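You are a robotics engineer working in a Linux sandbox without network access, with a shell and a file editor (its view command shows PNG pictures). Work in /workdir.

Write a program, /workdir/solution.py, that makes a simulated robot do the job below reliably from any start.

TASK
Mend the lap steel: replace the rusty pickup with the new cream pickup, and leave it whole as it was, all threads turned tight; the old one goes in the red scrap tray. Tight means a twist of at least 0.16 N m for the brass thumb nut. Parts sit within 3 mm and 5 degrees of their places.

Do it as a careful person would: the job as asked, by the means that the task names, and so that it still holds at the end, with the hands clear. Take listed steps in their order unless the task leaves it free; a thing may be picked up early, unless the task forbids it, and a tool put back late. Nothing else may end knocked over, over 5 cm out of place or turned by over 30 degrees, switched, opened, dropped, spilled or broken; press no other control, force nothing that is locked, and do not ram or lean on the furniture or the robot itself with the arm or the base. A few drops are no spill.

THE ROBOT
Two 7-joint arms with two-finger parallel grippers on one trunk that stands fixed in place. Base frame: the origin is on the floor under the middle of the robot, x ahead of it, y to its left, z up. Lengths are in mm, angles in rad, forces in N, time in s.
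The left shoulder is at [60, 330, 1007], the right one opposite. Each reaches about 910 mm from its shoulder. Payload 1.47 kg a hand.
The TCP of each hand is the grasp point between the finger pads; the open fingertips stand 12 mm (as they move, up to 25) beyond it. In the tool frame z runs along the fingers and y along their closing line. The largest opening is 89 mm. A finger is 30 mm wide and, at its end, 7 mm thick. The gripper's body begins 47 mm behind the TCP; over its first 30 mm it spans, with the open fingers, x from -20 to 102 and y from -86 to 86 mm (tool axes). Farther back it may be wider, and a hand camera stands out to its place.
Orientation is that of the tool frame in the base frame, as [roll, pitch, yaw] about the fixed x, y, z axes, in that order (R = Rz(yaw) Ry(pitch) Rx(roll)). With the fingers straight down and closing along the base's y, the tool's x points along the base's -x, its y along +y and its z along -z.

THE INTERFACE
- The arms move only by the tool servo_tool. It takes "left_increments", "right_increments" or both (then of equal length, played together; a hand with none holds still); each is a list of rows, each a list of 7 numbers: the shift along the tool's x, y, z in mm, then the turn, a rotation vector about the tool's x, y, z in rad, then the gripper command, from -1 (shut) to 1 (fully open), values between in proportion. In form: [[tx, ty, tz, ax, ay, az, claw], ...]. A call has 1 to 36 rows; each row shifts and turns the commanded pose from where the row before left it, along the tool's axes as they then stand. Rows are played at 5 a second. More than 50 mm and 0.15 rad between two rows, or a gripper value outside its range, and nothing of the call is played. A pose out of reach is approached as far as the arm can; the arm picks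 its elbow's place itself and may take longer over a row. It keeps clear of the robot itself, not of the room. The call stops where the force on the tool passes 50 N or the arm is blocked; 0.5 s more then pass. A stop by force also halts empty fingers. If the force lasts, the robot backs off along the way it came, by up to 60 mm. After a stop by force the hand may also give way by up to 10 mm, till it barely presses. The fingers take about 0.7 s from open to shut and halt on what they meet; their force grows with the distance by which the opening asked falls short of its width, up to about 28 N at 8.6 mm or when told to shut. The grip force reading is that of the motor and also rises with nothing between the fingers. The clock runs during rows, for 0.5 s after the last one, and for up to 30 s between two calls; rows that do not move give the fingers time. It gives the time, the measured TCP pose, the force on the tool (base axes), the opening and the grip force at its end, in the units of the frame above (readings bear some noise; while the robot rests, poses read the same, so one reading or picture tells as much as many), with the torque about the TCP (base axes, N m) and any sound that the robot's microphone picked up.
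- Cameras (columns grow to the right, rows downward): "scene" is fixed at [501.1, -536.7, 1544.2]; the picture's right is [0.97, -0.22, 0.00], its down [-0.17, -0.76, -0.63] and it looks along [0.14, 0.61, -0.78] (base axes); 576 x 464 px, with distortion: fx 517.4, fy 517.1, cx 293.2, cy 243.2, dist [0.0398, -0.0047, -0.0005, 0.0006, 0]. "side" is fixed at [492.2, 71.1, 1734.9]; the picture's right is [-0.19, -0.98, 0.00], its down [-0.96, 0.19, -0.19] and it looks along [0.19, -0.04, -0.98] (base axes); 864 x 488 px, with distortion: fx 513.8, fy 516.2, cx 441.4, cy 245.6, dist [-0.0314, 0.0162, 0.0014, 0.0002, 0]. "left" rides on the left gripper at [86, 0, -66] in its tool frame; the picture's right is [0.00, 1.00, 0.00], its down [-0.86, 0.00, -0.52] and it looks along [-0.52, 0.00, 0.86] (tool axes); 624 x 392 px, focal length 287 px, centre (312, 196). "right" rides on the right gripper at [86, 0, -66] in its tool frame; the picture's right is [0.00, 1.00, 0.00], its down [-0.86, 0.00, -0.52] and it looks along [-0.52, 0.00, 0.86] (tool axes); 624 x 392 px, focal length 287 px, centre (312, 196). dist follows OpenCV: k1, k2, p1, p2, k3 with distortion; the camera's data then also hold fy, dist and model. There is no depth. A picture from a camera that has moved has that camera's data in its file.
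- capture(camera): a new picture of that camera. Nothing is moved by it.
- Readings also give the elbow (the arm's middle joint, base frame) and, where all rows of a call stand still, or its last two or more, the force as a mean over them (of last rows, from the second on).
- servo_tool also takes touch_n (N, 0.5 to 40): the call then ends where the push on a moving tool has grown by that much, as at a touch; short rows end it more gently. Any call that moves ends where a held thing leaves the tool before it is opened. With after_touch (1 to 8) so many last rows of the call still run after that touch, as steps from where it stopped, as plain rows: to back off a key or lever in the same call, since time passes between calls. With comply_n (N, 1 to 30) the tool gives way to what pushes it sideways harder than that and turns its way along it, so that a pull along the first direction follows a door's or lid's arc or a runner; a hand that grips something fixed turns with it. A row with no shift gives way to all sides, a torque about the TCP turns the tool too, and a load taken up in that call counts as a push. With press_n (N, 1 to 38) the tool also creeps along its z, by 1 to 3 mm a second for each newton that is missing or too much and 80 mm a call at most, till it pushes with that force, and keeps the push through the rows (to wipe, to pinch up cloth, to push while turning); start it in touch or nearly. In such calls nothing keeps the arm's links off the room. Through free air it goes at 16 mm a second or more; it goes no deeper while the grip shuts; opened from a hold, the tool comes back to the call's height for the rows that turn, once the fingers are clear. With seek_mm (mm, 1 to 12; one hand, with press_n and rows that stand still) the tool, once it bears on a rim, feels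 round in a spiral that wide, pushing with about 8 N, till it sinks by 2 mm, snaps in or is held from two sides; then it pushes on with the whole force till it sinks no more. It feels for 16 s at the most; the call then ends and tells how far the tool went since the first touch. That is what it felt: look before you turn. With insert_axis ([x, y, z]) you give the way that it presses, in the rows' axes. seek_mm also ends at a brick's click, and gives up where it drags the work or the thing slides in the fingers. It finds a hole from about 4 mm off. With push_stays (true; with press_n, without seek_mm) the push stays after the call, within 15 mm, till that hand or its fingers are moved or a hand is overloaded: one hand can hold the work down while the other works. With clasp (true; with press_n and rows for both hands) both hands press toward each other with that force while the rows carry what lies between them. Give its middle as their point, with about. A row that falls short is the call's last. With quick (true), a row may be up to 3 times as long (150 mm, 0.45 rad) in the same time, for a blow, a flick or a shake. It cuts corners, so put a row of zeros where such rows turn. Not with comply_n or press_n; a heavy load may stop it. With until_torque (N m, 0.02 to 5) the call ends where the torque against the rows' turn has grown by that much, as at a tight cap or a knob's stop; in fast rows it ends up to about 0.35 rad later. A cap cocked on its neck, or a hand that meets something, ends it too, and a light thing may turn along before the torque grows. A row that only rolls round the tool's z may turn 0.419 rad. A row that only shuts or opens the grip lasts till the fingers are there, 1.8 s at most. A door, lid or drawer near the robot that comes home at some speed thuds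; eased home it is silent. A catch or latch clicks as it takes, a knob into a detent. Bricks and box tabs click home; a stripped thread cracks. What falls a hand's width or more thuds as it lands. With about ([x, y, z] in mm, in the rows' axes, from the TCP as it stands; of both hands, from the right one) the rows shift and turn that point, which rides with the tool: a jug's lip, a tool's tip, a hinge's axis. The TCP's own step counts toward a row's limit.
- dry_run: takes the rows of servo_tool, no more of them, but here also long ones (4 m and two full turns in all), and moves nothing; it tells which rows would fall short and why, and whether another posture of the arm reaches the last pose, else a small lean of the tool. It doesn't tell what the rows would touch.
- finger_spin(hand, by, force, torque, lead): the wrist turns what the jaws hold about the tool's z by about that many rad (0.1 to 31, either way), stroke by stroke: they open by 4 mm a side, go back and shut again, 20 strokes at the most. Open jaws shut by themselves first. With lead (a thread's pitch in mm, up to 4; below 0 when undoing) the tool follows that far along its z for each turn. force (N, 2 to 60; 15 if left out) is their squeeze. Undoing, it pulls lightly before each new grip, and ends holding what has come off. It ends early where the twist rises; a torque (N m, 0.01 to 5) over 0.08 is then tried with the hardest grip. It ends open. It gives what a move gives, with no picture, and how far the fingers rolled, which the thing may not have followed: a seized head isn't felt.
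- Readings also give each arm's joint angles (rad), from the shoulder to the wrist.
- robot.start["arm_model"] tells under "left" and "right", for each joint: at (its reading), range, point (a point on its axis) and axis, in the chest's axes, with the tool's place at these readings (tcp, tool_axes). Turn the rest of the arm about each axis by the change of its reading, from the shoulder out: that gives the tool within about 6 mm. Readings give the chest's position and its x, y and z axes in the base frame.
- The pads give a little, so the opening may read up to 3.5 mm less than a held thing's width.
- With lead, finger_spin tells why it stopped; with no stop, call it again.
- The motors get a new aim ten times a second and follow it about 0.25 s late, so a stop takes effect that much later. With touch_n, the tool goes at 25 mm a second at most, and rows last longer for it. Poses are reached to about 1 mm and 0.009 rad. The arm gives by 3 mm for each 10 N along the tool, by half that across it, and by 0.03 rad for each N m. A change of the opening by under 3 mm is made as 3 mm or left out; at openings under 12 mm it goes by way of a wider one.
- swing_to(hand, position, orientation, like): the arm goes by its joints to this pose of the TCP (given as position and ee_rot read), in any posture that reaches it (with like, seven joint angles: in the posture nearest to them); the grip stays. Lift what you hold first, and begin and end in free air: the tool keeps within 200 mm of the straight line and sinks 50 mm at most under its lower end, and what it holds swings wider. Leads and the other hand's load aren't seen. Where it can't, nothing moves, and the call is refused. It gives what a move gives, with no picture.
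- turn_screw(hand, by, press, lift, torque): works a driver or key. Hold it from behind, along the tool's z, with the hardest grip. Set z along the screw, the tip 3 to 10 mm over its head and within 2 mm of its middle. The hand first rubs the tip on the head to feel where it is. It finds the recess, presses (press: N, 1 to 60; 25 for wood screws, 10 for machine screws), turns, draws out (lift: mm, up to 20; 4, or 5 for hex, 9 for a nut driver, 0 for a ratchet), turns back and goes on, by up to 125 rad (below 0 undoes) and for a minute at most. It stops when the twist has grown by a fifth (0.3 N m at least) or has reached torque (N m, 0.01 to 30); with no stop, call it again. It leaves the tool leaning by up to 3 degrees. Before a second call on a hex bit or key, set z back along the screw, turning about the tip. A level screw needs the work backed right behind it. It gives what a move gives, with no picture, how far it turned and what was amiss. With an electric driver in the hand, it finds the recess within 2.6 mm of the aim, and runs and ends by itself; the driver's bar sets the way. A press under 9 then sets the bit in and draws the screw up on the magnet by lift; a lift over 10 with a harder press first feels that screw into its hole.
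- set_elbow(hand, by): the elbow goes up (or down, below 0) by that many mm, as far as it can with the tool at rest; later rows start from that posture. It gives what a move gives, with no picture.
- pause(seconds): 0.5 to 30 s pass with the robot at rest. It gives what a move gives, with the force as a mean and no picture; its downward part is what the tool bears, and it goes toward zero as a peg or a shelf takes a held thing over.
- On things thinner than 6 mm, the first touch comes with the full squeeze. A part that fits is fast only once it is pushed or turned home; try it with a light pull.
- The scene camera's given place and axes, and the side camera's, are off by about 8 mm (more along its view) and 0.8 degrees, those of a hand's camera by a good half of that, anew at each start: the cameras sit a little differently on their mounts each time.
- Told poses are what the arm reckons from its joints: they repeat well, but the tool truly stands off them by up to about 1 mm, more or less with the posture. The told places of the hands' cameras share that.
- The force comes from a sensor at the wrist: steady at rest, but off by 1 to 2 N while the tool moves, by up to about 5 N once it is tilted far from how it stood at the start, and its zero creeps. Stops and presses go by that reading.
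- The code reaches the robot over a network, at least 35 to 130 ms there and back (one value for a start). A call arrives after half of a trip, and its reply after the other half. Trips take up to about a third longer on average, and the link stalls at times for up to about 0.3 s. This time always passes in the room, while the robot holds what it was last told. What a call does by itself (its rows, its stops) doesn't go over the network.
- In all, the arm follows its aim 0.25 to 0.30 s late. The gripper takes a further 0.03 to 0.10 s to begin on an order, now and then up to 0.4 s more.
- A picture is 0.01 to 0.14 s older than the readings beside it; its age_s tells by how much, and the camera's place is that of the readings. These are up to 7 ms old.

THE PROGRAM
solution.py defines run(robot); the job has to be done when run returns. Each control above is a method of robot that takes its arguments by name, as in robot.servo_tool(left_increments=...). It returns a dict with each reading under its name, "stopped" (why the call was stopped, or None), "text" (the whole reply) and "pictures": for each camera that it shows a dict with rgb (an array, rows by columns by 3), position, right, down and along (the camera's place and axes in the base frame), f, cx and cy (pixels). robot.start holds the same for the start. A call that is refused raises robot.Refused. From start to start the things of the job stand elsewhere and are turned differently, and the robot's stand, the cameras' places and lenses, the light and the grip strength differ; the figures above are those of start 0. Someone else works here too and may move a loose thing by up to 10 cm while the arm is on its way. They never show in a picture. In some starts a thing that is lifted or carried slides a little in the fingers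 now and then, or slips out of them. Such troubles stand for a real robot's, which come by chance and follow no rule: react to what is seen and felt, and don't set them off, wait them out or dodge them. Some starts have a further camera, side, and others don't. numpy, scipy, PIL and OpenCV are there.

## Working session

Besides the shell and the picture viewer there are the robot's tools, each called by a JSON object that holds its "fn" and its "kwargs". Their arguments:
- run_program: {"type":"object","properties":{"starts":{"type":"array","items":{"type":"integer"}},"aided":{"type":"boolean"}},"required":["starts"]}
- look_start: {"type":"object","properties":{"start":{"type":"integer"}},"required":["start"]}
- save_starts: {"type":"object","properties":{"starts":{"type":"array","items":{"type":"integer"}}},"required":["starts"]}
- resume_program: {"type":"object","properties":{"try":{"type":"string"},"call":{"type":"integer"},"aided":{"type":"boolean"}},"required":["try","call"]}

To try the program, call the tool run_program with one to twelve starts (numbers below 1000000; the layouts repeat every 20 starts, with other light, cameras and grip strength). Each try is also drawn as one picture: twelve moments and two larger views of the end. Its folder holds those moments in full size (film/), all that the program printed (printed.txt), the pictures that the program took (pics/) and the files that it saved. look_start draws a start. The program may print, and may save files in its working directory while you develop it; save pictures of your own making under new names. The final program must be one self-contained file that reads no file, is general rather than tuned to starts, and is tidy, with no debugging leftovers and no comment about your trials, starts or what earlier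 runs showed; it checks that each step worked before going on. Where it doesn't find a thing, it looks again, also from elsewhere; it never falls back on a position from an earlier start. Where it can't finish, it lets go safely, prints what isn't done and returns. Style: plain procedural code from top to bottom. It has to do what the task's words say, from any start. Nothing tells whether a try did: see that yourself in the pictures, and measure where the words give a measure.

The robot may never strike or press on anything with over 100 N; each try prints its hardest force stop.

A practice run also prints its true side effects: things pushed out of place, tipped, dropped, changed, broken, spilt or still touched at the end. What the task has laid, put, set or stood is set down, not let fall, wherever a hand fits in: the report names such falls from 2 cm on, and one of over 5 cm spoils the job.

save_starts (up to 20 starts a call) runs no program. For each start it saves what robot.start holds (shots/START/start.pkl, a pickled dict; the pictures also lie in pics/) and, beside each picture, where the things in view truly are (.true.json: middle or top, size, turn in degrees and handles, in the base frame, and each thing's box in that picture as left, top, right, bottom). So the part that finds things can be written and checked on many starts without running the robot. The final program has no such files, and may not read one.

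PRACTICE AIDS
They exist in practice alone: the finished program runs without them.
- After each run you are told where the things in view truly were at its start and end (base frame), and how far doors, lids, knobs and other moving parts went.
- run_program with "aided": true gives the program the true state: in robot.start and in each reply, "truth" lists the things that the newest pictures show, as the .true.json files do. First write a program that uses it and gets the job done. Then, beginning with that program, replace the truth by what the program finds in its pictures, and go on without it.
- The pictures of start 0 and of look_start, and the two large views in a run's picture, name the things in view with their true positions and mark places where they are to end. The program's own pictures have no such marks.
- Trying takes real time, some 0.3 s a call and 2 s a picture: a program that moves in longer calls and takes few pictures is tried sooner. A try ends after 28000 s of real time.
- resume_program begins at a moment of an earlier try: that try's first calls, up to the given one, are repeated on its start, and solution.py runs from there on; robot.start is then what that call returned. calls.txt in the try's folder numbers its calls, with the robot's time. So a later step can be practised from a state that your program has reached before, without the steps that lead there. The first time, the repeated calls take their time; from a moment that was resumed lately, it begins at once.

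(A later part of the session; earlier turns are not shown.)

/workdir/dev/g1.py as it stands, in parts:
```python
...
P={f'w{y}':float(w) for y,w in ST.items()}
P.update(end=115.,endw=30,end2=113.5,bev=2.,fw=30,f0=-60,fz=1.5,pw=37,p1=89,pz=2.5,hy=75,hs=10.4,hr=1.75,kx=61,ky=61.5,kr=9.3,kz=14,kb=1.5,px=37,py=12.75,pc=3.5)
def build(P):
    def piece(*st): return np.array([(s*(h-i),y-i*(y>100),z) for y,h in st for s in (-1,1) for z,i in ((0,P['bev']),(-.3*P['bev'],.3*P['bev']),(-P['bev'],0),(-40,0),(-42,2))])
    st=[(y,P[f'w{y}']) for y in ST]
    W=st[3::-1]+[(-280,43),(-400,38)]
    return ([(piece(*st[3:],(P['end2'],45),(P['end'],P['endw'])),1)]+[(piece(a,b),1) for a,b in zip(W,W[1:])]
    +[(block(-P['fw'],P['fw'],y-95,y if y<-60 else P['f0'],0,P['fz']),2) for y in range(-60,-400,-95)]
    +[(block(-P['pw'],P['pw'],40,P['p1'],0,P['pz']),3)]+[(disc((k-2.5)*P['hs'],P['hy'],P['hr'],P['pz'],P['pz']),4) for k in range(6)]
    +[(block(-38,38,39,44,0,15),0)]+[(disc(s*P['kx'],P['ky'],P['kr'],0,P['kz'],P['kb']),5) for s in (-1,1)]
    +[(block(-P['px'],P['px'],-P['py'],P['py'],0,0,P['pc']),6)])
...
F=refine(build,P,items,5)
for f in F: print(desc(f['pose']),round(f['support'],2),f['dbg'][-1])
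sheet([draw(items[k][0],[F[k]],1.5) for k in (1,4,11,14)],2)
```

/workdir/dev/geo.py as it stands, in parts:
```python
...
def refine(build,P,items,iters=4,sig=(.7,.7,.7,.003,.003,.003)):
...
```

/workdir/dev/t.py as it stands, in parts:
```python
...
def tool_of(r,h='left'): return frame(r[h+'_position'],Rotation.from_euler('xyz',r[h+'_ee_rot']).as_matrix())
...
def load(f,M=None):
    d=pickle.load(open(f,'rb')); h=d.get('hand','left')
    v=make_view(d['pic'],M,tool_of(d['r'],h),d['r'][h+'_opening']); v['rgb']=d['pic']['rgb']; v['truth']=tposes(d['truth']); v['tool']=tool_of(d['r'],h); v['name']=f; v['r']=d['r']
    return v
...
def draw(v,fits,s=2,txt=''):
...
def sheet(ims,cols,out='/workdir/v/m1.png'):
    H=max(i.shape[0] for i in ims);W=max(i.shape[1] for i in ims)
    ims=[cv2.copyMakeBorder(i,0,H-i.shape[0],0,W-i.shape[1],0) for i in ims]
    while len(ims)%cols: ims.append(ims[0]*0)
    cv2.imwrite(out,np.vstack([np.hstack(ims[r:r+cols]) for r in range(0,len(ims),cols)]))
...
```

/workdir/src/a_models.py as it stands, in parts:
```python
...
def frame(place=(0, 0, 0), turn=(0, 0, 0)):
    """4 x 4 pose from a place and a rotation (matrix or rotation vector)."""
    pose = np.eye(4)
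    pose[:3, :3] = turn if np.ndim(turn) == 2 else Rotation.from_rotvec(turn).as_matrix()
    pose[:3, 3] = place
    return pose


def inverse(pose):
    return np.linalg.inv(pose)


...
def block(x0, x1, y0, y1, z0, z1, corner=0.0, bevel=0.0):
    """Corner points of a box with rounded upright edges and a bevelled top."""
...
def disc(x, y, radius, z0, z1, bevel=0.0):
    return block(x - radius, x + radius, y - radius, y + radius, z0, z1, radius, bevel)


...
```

View /workdir/v/m1.png

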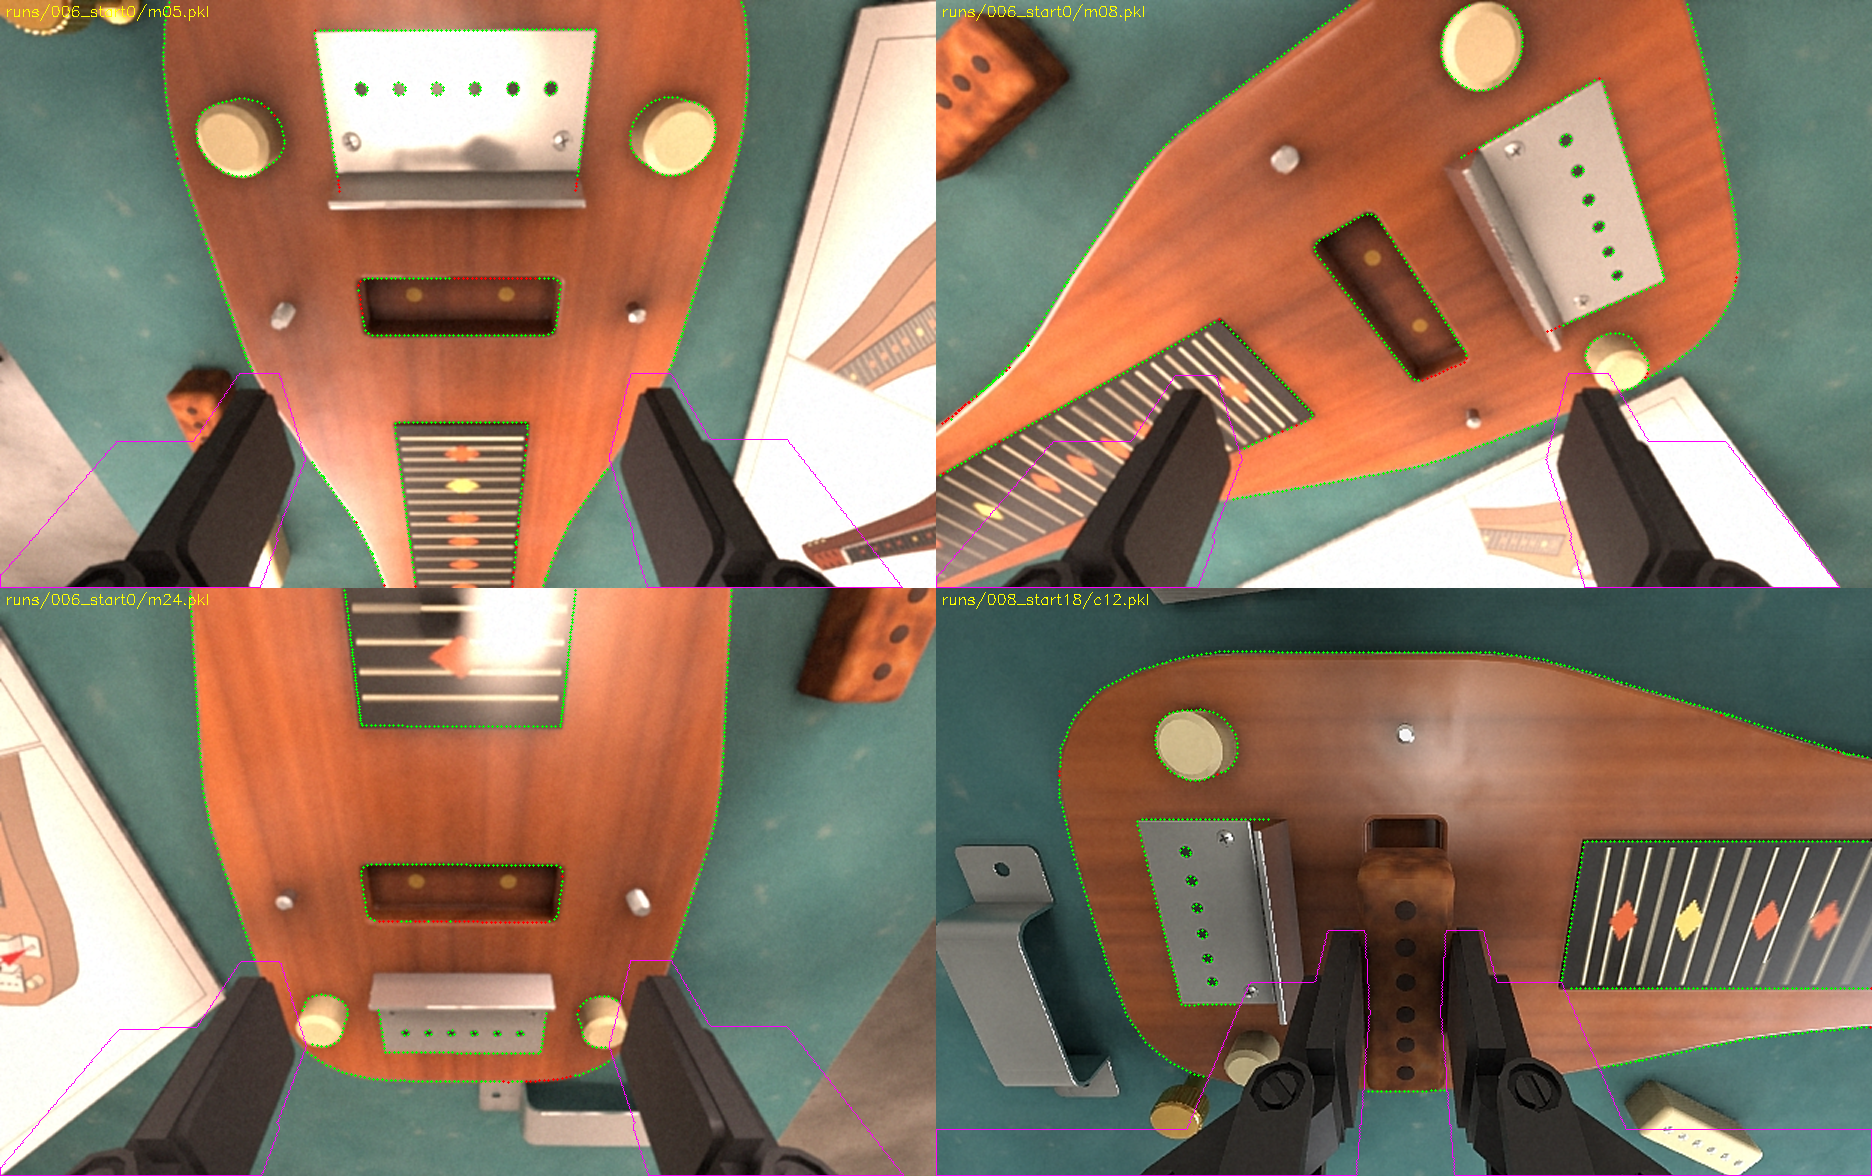

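```bash
cd /workdir && python3 - <<'EOF'
s=open('dev/g1.py').read()
s=s.replace("P.update(end=115.","P.update({'w-200': 50.27, 'w-170': 53.26, 'w-140': 57.89, 'w-100': 69.15, 'w-55': 80.94, 'w-40': 84.56, 'w-25': 86.48, 'w55': 86.52, 'w66': 85.01, 'w80': 81.43, 'w92': 76.39, 'w102': 68.93, 'w109': 59.46});P.update(tap=0.,w280=43.,w400=38.,wy=44.,wz=13.,end=115.")
s=s.replace("[(-280,43),(-400,38)]","[(-280,P['w280']),(-400,P['w400'])]")
s=s.replace("[(block(-P['fw'],P['fw'],y-95,y if y<-60 else P['f0'],0,P['fz']),2) for y in range(-60,-400,-95)]","[(np.array([(s*(P['fw']+P['tap']*(b+60)/100),b,z) for s in (-1,1) for b in (y-95,y if y<-60 else P['f0']) for z in (0,P['fz'])]),2) for y in range(-60,-400,-95)]")
s=s.replace("block(-P['pw'],P['pw'],40,","block(-P['pw'],P['pw'],46,").replace("block(-38,38,39,44,0,15)","block(-38,38,40,50,0,15)").replace("hy=75","hy=74.2").replace("p1=89","p1=88.2").replace("kz=14,kb=1.5","kz=12.5,kb=1").replace("ky=61.5","ky=62.1")
s=s.replace("for f in F: print","for f in F[:0]: print")
open('dev/g1.py','w').write(s)
EOF
python3 dev/g1.py; cat > dev/g2.py <<'EOF'
exec(open('/workdir/dev/geo.py').read())
sl=np.array([.7,.7,.5,.003,.003,.015]); ims=[]
def items(key,files):
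    out=[]
    for f in files:
        z='start0' in f
        v=load(f,M0 if z else None)
        if key in v['truth']: out.append((v,v['truth'][key],[],sl if z else np.array([3,3,3,.008,.008,.02])))
    return out
m=lambda *a:[f'runs/006_start0/m{i:02}.pkl' for i in a]; c=lambda *a:[f'runs/008_start18/c{i}.pkl' for i in a]
def bp(P):
    b=block(-P['x'],P['x'],-P['y'],P['y'],P['bb'],P['z'],P['c'],P['b']); lo=block(-P['x']+P['bb'],P['x']-P['bb'],-P['y']+P['bb'],P['y']-P['bb'],0,0,max(P['c']-P['bb'],0))
    return [(np.vstack([b,lo]),1)]+[(disc((k-2.5)*P['s'],0,P['r'],P['pz'],P['pz']),2) for k in range(6)]
for key,fs in (('old',m(0,1,2,3,6,27,28,30,31)+c(13,14,15)),('new',m(3,27,28,29,30,31)+c(1,3,13,14,15))):
    I=items(key,fs); F=refine(bp,dict(x=36,y=12,z=22,c=3,b=2,bb=0.5,s=10.4,r=2.5,pz=22),I)
    ims+=[draw(I[k][0],[F[k]],1.5) for k in (1,-2)]
def br(P):
    w=P['w']; A=lambda *pr:np.array([(x,y,z) for x,z in pr for y in (-w,w)])
    o=P['o'];h=P['h'];r=P['r']
    return ([(block(*sorted((s*(o-2),s*P['l'])),-w,w,0,2,P['c']),1) for s in (-1,1)]+[(disc(s*P['hx'],0,P['hr'],2,2),2) for s in (-1,1)]
      +[(A((s*(o-2),0),(s*o,0),(s*(o-2),h-r),(s*o,h-r)),1) for s in (-1,1)]
      +[(A(*[(s*(o-r+q*np.cos(a)),h-r+q*np.sin(a)) for a in np.linspace(0,np.pi/2,5) for q in (r,r-2)]),1) for s in (-1,1)]
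      +[(A((r-o-.5,h-2),(r-o-.5,h),(o-r+.5,h-2),(o-r+.5,h)),1)])
I=items('rest',m(15,16,17,18,19,21,23,14)+c(6,7,9,10,12,0,2)+['runs/005_start0/d1.pkl','runs/005_start0/d5.pkl']); F=refine(br,dict(w=18,o=47.5,h=25,r=8,l=75,c=4,hx=64,hr=3.25),I)
ims+=[draw(I[k][0],[F[k]],1.5) for k in (2,8)]
bn=lambda P:[(disc(0,0,P['fr'],0,P['fz']),1),(disc(0,0,P['sr'],P['fz'],P['h0']),1),(disc(0,0,P['hr'],P['h0'],P['h1']),1)]
I=items('nut',m(14,15,16,18,20,21,22,23,25)+c(0,2,3,4,5)+['runs/010_start18/c0.pkl','runs/010_start18/c1.pkl','runs/010_start18/c2.pkl']); F=refine(bn,dict(fr=9,fz=3,sr=5,h0=23,h1=37.5,hr=12),I)
ims+=[draw(I[k][0],[F[k]],1.5) for k in (2,-2)]
sheet(ims,2)
EOF
python3 dev/g2.py
```

```text
support 0.948
support 0.958
support 0.961
support 0.961
support 0.959
{'w-200': 50.06, 'w-170': 53.34, 'w-140': 57.93, 'w-100': 69.22, 'w-55': 81.01, 'w-40': 84.63, 'w-25': 86.53, 'w55': 86.58, 'w66': 85.08, 'w80': 81.5, 'w92': 76.46, 'w102': 69.04, 'w109': 59.61, 'tap': 0.29, 'w280': 44.53, 'w400': 38.63, 'wy': 44.0, 'wz': 13.0, 'end': 115.24, 'endw': 22.5, 'end2': 113.76, 'bev': 1.48, 'fw': 29.4, 'f0': -60.77, 'fz': 2.69, 'pw': 36.91, 'p1': 88.17, 'pz': 2.41, 'hy': 74.2, 'hs': 10.53, 'hr': 1.64, 'kx': 61.23, 'ky': 62.11, 'kr': 9.65, 'kz': 11.95, 'kb': 0.38, 'px': 36.64, 'py': 12.66, 'pc': 4.06}
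sd [0.11 0.11 0.1  0.08 0.08 0.09 0.07 0.07 0.1  0.11 0.12 0.18 0.28 0.05 0.21 0.94 1.83 1.83 0.1  1.16 0.13 0.13 0.05 0.06 0.13 0.05 0.07 0.08 0.07 0.03 0.03 0.05 0.06
 0.03 0.35 0.47 0.07 0.03 0.27]
support 0.921
support 0.967
support 0.977
support 0.976
{'x': 36.04, 'y': 12.1, 'z': 22.55, 'c': 4.18, 'b': 2.79, 'bb': 2.69, 's': 10.52, 'r': 2.3, 'pz': 22.84}
sd [0.1  0.05 0.41 0.22 0.62 0.22 0.03 0.03 0.17]
support 0.883
support 0.924
support 0.921
support 0.923
{'x': 36.45, 'y': 12.39, 'z': 22.08, 'c': 4.17, 'b': 2.33, 'bb': 2.79, 's': 10.55, 'r': 2.57, 'pz': 22.71}
sd [0.11 0.07 0.46 0.27 0.62 0.33 0.04 0.04 0.25]
support 0.927
support 0.94
support 0.94
support 0.943
{'w': 18.27, 'o': 48.03, 'h': 25.02, 'r': 9.23, 'l': 75.58, 'c': 4.27, 'hx': 64.24, 'hr': 2.94}
sd [0.03 0.07 0.08 0.21 0.07 0.21 0.11 0.07]
support 0.784
support 0.828
support 0.887
support 0.922
{'fr': 9.13, 'fz': 3.47, 'sr': 4.94, 'h0': 26.8, 'h1': 37.03, 'hr': 12.13}
sd [0.09 0.47 0.3  0.26 0.19 0.06]
```

View /workdir/v/m1.png

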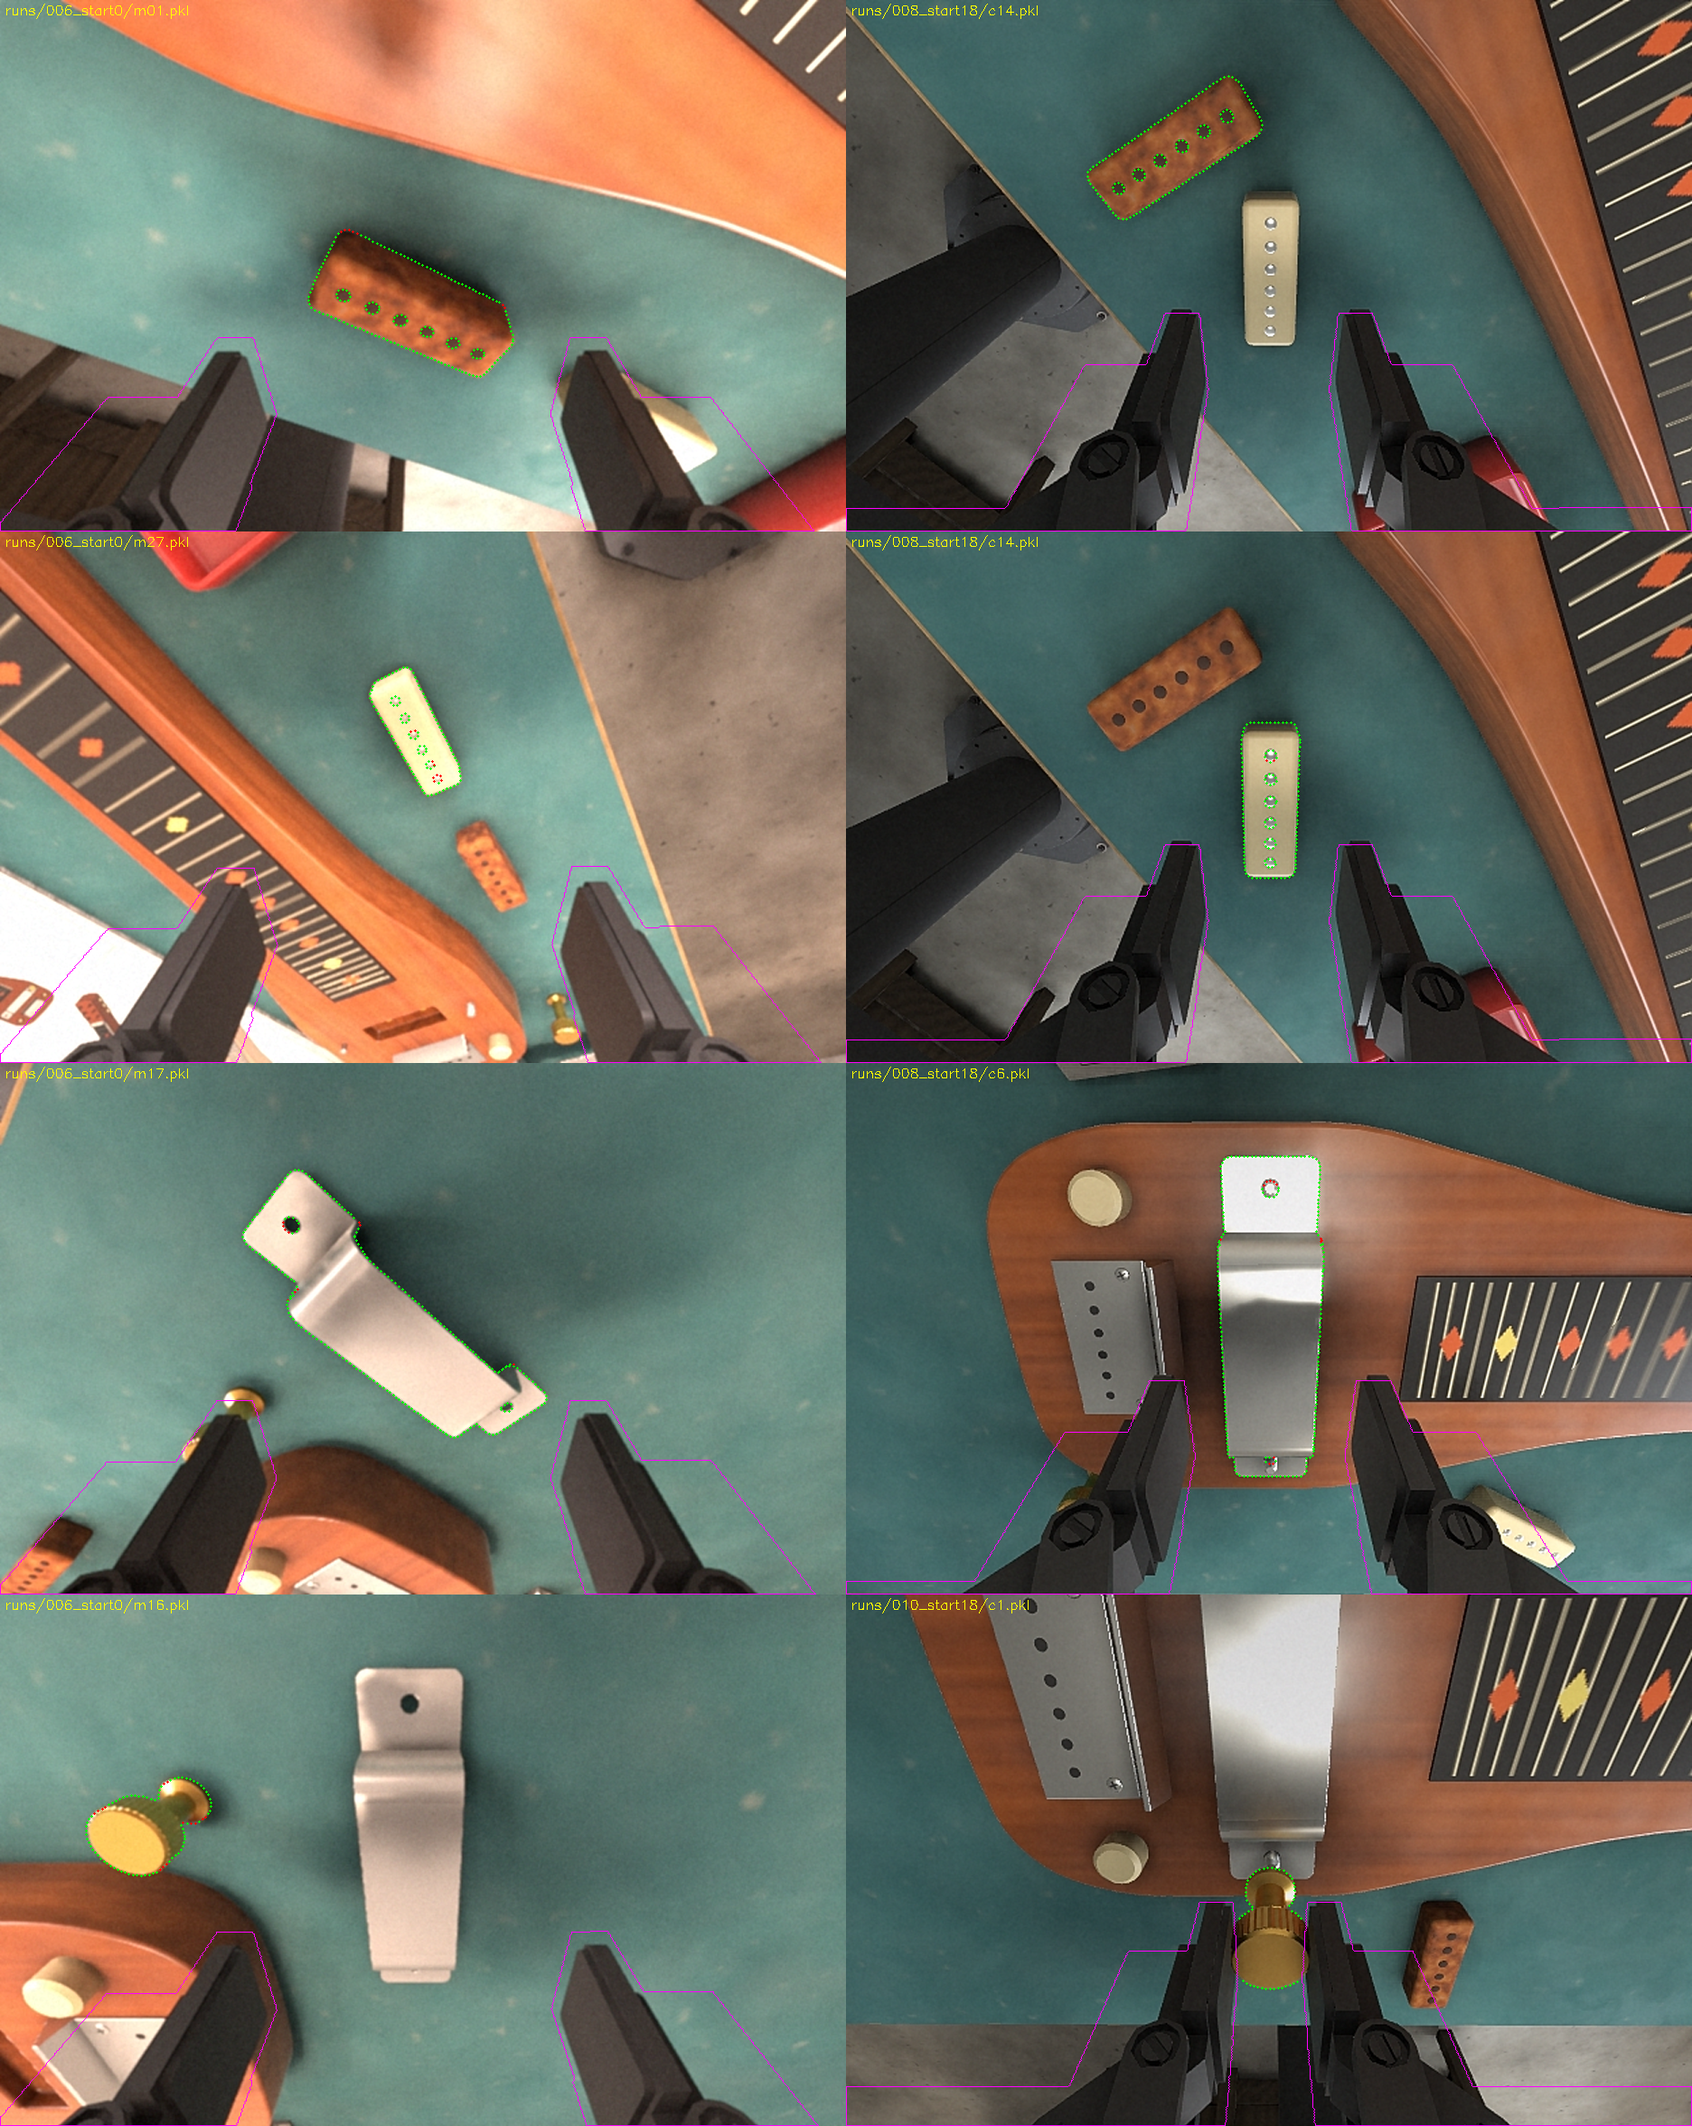

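```bash
cd /workdir && python3 - <<'EOF'
exec(open('/workdir/dev/t.py').read())
A=[]
for f in sorted(glob.glob('runs/00[68]*/*.pkl')):
    v=load(f); M=inverse(v['tool'])@v['told']; A.append(np.r_[M[:3,3],M[:3,2],M[:3,0]])
np.set_printoptions(precision=4); print(np.median(A,0),np.std(A,0))
s=pickle.load(open('shots/3/start.pkl','rb')); print([k for k in s]); 
for h in ('left','right'):
    p=s['pictures'][h]; told=frame(p['position'],np.array([p[k] for k in ('right','down','along')]).T); print((inverse(tool_of(s,h))@told)[:3].ravel())
    m=s['arm_model'][h]; print(type(m), m if h=='left' else '')
print({k:v for k,v in s['pictures']['side'].items() if k!='rgb'})
P=np.array([[*pickle.load(open(f'shots/{i}/start.pkl','rb'))['chest position'],*np.ravel(pickle.load(open(f'shots/{i}/start.pkl','rb'))['chest axes'])[:3]] for i in range(60)]); print(P.min(0),P.max(0))
EOF
cut -c1-330 runs/010_start18/printed.txt | tail -42
```

```text
[ 86.4497  -0.0903 -66.8395  -0.5162   0.0004   0.8565   0.0003   1.      -0.0002] [0.28   0.3299 0.3493 0.0013 0.0012 0.0008 0.001  0.     0.0013]
['stopped', 'text', 't', 'left_position', 'left_ee_rot', 'left_ft_force', 'left_moment', 'left_opening', 'left_gripper_force', 'left_joint angles', 'left_elbow', 'right_position', 'right_ee_rot', 'right_ft_force', 'right_moment', 'right_opening', 'right_gripper_force', 'right_joint angles', 'right_elbow', 'chest position', 'chest axes', 'pictures', 'arm_model']
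[ -0.0006  -0.8562  -0.5167  86.4663   1.      -0.0007  -0.      -0.009   -0.0004  -0.5167   0.8562 -66.9731]
<class 'dict'> {'at': [1.45578, -0.79029, -0.77074, 2.07729, -0.52273, 1.67482, -2.34502], 'range': [[-3.05433, 3.05433], [-2.02458, 2.05949], [-3.05433, 3.05433], [-0.05236, 3.15905], [-3.05433, 3.05433], [-1.65806, 3.10669], [-3.05433, 3.05433]], 'point': [[60.0, 330.0, 0.0], [60.0, 330.0, 0.0], [36.1, 536.8, 206.2], [75.5, 514.7, 232.9], [336.3, 303.2, 335.6], [336.3, 303.2, 335.6], [389.6, 248.9, 238.6]], 'axis': [[0.0, 0.0, -1.0], [0.9934, 0.1148, 0.0], [0.0816, -0.7059, -0.7036], [0.6564, 0.5693, -0.495], [-0.6954, 0.711, -0.1045], [0.7148, 0.6994, 0.0018], [-0.0018, -0.0008, 1.0]], 'slides': [False, False, False, False, False, False, False], 'tcp': [389.9, 249.0, 88.8], 'tool_axes': [[-1.0, -0.0002, -0.0018], [-0.0002, 1.0, 0.0008], [0.0018, 0.0008, -1.0]]}
[  0.0005  -0.8564  -0.5165  86.4004   1.       0.0002   0.0008   0.1228  -0.0006  -0.5165   0.8564 -66.8001]
<class 'dict'> 
{'position': array([ 434.9,  106. , 1807.5]), 'right': array([ 0.1425, -0.9898,  0.    ]), 'down': array([-0.9781, -0.1408, -0.1531]), 'along': array([ 0.1516,  0.0218, -0.9882]), 'f': 439.0, 'cx': 441.4, 'cy': 245.6, 'fy': 441.1, 'dist': array([-0.0314,  0.0162,  0.0014,  0.0002,  0.    ]), 'model': 'radial', 'age_s': 0.093}
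[  -0.2      -0.2    1006.9       1.       -0.0004    0.    ] [   0.3    0.2 1007.2    1.     0.     0. ]
right_moment: [-0.06, 0.03, 0.01]
right_opening: 88.8
right_gripper_force: 0.1
right_joint angles: [1.375, -0.574, -0.778, 2.061, -0.394, 1.518, -2.438]
right_elbow: [71.0, -463.2, 1273.0]
chest position: [-0.0, 0.1, 1006.9]
chest axes: [[1.0, 0.0, 0.0], [0.0, 1.0, 0.0], [0.0, 0.0, 1.0]]
fingers rolled: 16.581
strokes: 6
spin p [668.1, 100.4, 840.3] rot [3.129, 0.001, 2.904] F [-0.4, 0.4, -0.1] M [-0.06, -0.06, -0.01] op 35.5 0.1  {'t': 485.3, 'fingers rolled': 15.708, 'strokes': 6}
   TRUE ('brass thumb nut', [670.0, 100.0, 803.0], 73.0, 0, [784.0, 822.0])
, -3.14]
right_ft_force: [0.2, 0.8, 0.1]
right_mean force: [0.16, 0.81, 0.15]
right_moment: [-0.11, 0.03, 0.02]
right_opening: 88.8
right_gripper_force: 0.1
right_joint angles: [1.374, -0.574, -0.777, 2.061, -0.394, 1.518, -2.438]
right_elbow: [71.1, -461.9, 1273.1]
chest position: [-0.0, 0.1, 1006.9]
chest axes: [[1.0, 0.0, 0.0], [0.0, 1.0, 0.0], [0.0, 0.0, 1.0]]
fingers rolled: 15.708
strokes: 6
spin p [670.0, 99.4, 839.8] rot [-3.124, 0.012, -0.494] F [-0.5, 0.2, 0.3] M [-0.03, -0.07, 0.0] op 35.5 0.2 the twist at the wrist rose to the torque asked for {'t': 519.1, 'fingers rolled': 3.176, 'strokes': 4}
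   TRUE ('brass thumb nut', [669.0, 100.0, 803.0], -110.0, 0, [784.0, 821.0])
.04, 0.47, 0.23]
right_moment: [-0.08, -0.02, 0.02]
right_opening: 88.8
right_gripper_force: 0.0
right_joint angles: [1.374, -0.574, -0.777, 2.061, -0.393, 1.518, -2.438]
right_elbow: [71.1, -461.9, 1273.1]
chest position: [-0.0, 0.1, 1006.9]
chest axes: [[1.0, 0.0, 0.0], [0.0, 1.0, 0.0], [0.0, 0.0, 1.0]]
fingers rolled: 3.176
strokes: 4
stopped: the twist at the wrist rose to the torque asked for
go [670.   99.4 839.8] p [670.0, 99.5, 839.8] rot [-3.124, 0.012, -0.494] F [-0.8, 0.2, 0.5] M [0.07, -0.09, 0.0] op 23.5 27.5  {'t': 521.1}
go [670.    99.43 839.8 ] p [670.0, 99.5, 839.8] rot [-3.124, 0.012, -0.508] F [-0.9, 0.3, 0.5] M [0.06, -0.05, 0.16] op 23.5 27.6  {'t': 522.6}
go [670.    99.45 839.8 ] p [670.0, 99.4, 839.8] rot [-3.124, 0.012, -0.524] F [-0.7, 0.5, 0.6] M [-0.04, -0.02, 0.23] op 23.5 27.8  {'t': 524.1}
   TRUE ('brass thumb nut', [669.0, 100.0, 803.0], -111.0, 0, [784.0, 821.0])
go [670.    99.44 839.8 ] p [670.0, 99.4, 839.8] rot [-3.124, 0.012, -0.534] F [-0.2, 0.5, 0.0] M [-0.08, -0.02, 0.0] op 44.8 0.0  {'t': 526.2}
go [670.    99.42 889.8 ] p [669.4, 99.4, 889.2] rot [-3.124, 0.012, -0.534] F [-0.3, 0.4, -0.2] M [-0.08, -0.04, 0.0] op 44.8 0.1  {'t': 527.3}
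```

```bash
cd /workdir && grep -E '^(go|spin|   TRUE|      off)' runs/010_start18/printed.txt | cut -c1-260 | sed -n 6,26p; grep -E '^(spin)' runs/008_start18/printed.txt | cut -c1-260; python3 - <<'EOF'
import pickle,numpy as np
s=pickle.load(open('shots/3/start.pkl','rb'))
for h in ('left','right'): print(s['arm_model'][h]['range'])
J=np.array([[pickle.load(open(f'shots/{i}/start.pkl','rb'))[k] for k in ('left_position','right_position')] for i in range(20)]).reshape(20,6).round().astype(int)
for i in range(20):
    s=pickle.load(open(f'shots/{i}/start.pkl','rb')); print(i,J[i],np.round(s['left_joint angles'],1),np.round(s['right_joint angles'],1))
EOF
```

```text
go [624.24 209.72 791.36] p [623.8, 209.3, 791.2] rot [3.138, 0.003, -0.002] F [0.1, 0.6, 0.3] M [-0.09, 0.01, 0.0] op 24.0 27.8  {'t': 337.7}
go [624.11 209.59 861.31] p [624.4, 209.6, 861.3] rot [3.138, 0.003, -0.002] F [-0.1, 0.7, -0.1] M [-0.1, -0.01, -0.01] op 24.0 28.1  {'t': 339.0}
go [670. 100. 858.] p [670.4, 100.3, 858.4] rot [-3.14, 0.002, 0.0] F [0.0, 0.4, -0.5] M [-0.06, -0.01, 0.0] op 24.0 28.5  {'t': 341.1}
   TRUE ('brass thumb nut', [671.0, 101.0, 826.0], -91.0, 0, [808.0, 845.0])
go [672.55 100.1  842.61] p [672.9, 100.5, 842.6] rot [-3.14, 0.0, 0.0] F [-0.2, 0.1, 0.0] M [-0.02, -0.09, 0.0] op 24.0 27.4 stopped in row 9 (left hand): the force on the tool changed by as much as was asked; the commanded pose now lies on the row's line, as
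      offset (2.5, 0)
go [669.99  98.56 841.41] p [669.9, 99.6, 841.4] rot [-3.14, 0.002, 0.0] F [-0.7, 0.5, 0.1] M [0.0, -0.03, 0.01] op 24.0 28.1 stopped in row 6 (left hand): the force on the tool changed by as much as was asked; the commanded pose now lies on the row's line, as
      offset (0, -1.5)
go [668.4  100.   841.31] p [668.3, 99.7, 841.3] rot [-3.14, 0.002, 0.0] F [-0.3, 0.0, 0.0] M [-0.03, -0.05, 0.0] op 24.0 28.6 stopped in row 3 (left hand): the force on the tool changed by as much as was asked; the commanded pose now lies on the row's line, a
      offset (-1, 0)
go [670.18 100.11 841.56] p [669.0, 99.9, 841.6] rot [-3.14, 0.002, 0.0] F [-0.6, 0.2, 0.6] M [-0.06, -0.03, -0.02] op 24.0 27.8 stopped in row 6 (left hand): the force on the tool changed by as much as was asked; the commanded pose now lies on the row's line,
      offset (0, 0)
   TRUE ('brass thumb nut', [669.0, 100.0, 809.0], -92.0, 0, [790.0, 827.0])
spin p [670.5, 99.7, 845.6] rot [-3.141, -0.002, -2.498] F [0.1, 0.1, 0.3] M [-0.01, 0.01, -0.01] op 35.5 0.1  {'t': 362.6, 'fingers rolled': 2.496, 'strokes': 2}
   TRUE ('brass thumb nut', [669.0, 100.0, 808.0], 125.0, 0, [790.0, 827.0])
spin p [668.9, 99.8, 842.8] rot [3.124, 0.002, 2.911] F [-0.3, 0.0, 0.1] M [0.01, -0.04, 0.0] op 35.5 0.1  {'t': 423.5, 'fingers rolled': 16.581, 'strokes': 6}
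   TRUE ('brass thumb nut', [670.0, 100.0, 806.0], -105.0, 0, [787.0, 824.0])
spin p [668.1, 100.4, 840.3] rot [3.129, 0.001, 2.904] F [-0.4, 0.4, -0.1] M [-0.06, -0.06, -0.01] op 35.5 0.1  {'t': 485.3, 'fingers rolled': 15.708, 'strokes': 6}
   TRUE ('brass thumb nut', [670.0, 100.0, 803.0], 73.0, 0, [784.0, 822.0])
spin p [670.0, 99.4, 839.8] rot [-3.124, 0.012, -0.494] F [-0.5, 0.2, 0.3] M [-0.03, -0.07, 0.0] op 35.5 0.2 the twist at the wrist rose to the torque asked for {'t': 519.1, 'fingers rolled': 3.176, 'strokes': 4}
   TRUE ('brass thumb nut', [669.0, 100.0, 803.0], -110.0, 0, [784.0, 821.0])
spin p [670.2, 99.6, 837.4] rot [3.138, 0.007, 2.786] F [-0.3, 0.0, -0.1] M [-0.01, -0.04, 0.0] op 35.5 0.1  {'t': 80.9, 'fingers rolled': -15.359, 'strokes': 6}
spin p [670.8, 99.6, 840.2] rot [3.135, -0.007, 2.609] F [-0.4, -0.1, 0.0] M [0.01, -0.07, -0.01] op 35.5 0.1  {'t': 155.5, 'fingers rolled': -15.533, 'strokes': 6}
spin p [671.0, 100.0, 846.5] rot [3.14, -0.016, 2.606] F [-0.4, 0.1, -0.7] M [0.0, -0.06, -0.01] op 24.0 27.9 it has come off its thread and is still held {'t': 200.3, 'fingers rolled': -9.425, 'strokes': 4}
[[-3.05433, 3.05433], [-2.02458, 2.05949], [-3.05433, 3.05433], [-0.05236, 3.15905], [-3.05433, 3.05433], [-1.65806, 3.10669], [-3.05433, 3.05433]]
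[[-3.05433, 3.05433], [-2.02458, 2.05949], [-3.05433, 3.05433], [-0.05236, 3.15905], [-3.05433, 3.05433], [-1.65806, 3.10669], [-3.05433, 3.05433]]
0 [ 388  252 1068  445 -127 1048] [ 0.6 -0.5 -0.3  2.2 -0.1  1.4 -2.8] [ 0.8 -0.2 -0.3  2.  -0.   1.3 -2.6]
1 [ 427  179 1063  420 -195 1087] [ 0.7 -0.3 -0.3  2.1 -0.1  1.4 -2.7] [ 1.4 -0.5 -0.8  2.  -0.4  1.5 -2.4]
2 [ 393  246 1072  447 -121 1002] [ 1.1 -0.6 -0.6  2.2 -0.4  1.5 -2.5] [ 0.6 -0.1 -0.1  2.1 -0.   1.2 -2.6]
3 [ 390  249 1096  381  -93 1071] [ 1.5 -0.8 -0.8  2.1 -0.5  1.7 -2.3] [ 0.8 -0.3 -0.2  2.  -0.   1.4 -2.5]
4 [ 419  332 1028  461  -36 1004] [-1.  -0.6  0.8  2.2  0.4  1.4  2.7] [ 0.5  0.1  0.2  1.8 -0.   1.2 -2.5]
5 [ 382  261 1099  452 -101 1039] [ 1.4 -0.8 -0.8  2.1 -0.5  1.7 -2.3] [ 0.5 -0.1 -0.   1.9  0.   1.3 -2.6]
6 [ 411  214 1054  429 -174 1002] [ 0.7 -0.4 -0.3  2.2 -0.1  1.4 -2.7] [ 1.4 -0.4 -0.9  2.2 -0.4  1.3 -2.4]
7 [ 446  256 1009  452 -101 1046] [ 1.3 -0.5 -0.9  2.2 -0.4  1.3 -2.6] [ 0.5 -0.1  0.1  1.9  0.   1.3 -2.6]
8 [ 408  218 1100  595 -260  999] [ 0.6 -0.4 -0.3  2.  -0.1  1.5 -2.7] [-0.9  0.7  1.5  1.6 -0.7  1.5 -2.5]
9 [ 449  244  993  362 -149 1084] [ 1.4 -0.5 -1.   2.2 -0.4  1.3 -2.5] [ 1.  -0.5 -0.4  2.1 -0.2  1.5 -2.4]
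10 [ 409  218 1056  451 -104 1025] [ 1.5 -0.7 -0.8  2.1 -0.5  1.5 -2.4] [ 0.5 -0.1 -0.   2.  -0.   1.3 -2.6]
11 [ 424  184 1038  430 -171 1064] [ 0.7 -0.3 -0.3  2.1 -0.1  1.3 -2.7] [ 1.5 -0.4 -0.9  2.  -0.3  1.4 -2.4]
12 [ 329  627 1072  426 -181 1039] [-1.  -0.3  0.1  2.   0.   1.4  2.3] [ 1.4 -0.5 -0.9  2.1 -0.4  1.4 -2.4]
13 [ 432  369 1002  390  -36 1090] [-0.9 -0.5  0.7  2.3  0.3  1.2  2.8] [ 0.7 -0.1  0.1  1.8  0.   1.4 -2.4]
14 [ 391  247 1067  442 -137 1064] [ 0.6 -0.5 -0.3  2.2 -0.1  1.4 -2.8] [ 1.  -0.2 -0.5  2.  -0.1  1.4 -2.6]
15 [ 404  226 1061  446 -127 1000] [ 0.6 -0.4 -0.3  2.2 -0.1  1.4 -2.7] [ 0.7 -0.1 -0.2  2.1 -0.   1.2 -2.6]
16 [ 413  209 1047  439 -148 1051] [ 0.7 -0.4 -0.3  2.2 -0.1  1.3 -2.7] [ 1.5 -0.3 -0.9  2.  -0.3  1.4 -2.5]
17 [ 449  345 1033  385  -72 1082] [-1.  -0.5  0.8  2.1  0.3  1.3  2.8] [ 0.7 -0.2 -0.   1.9 -0.   1.4 -2.5]
18 [ 434  162 1054  412 -212 1079] [ 0.7 -0.2 -0.2  2.  -0.1  1.3 -2.7] [ 1.4 -0.6 -0.8  2.1 -0.4  1.5 -2.4]
19 [ 393  245 1044  378 -101 1094] [ 1.2 -0.6 -0.7  2.2 -0.4  1.4 -2.5] [ 0.9 -0.3 -0.3  2.  -0.1  1.5 -2.4]
```

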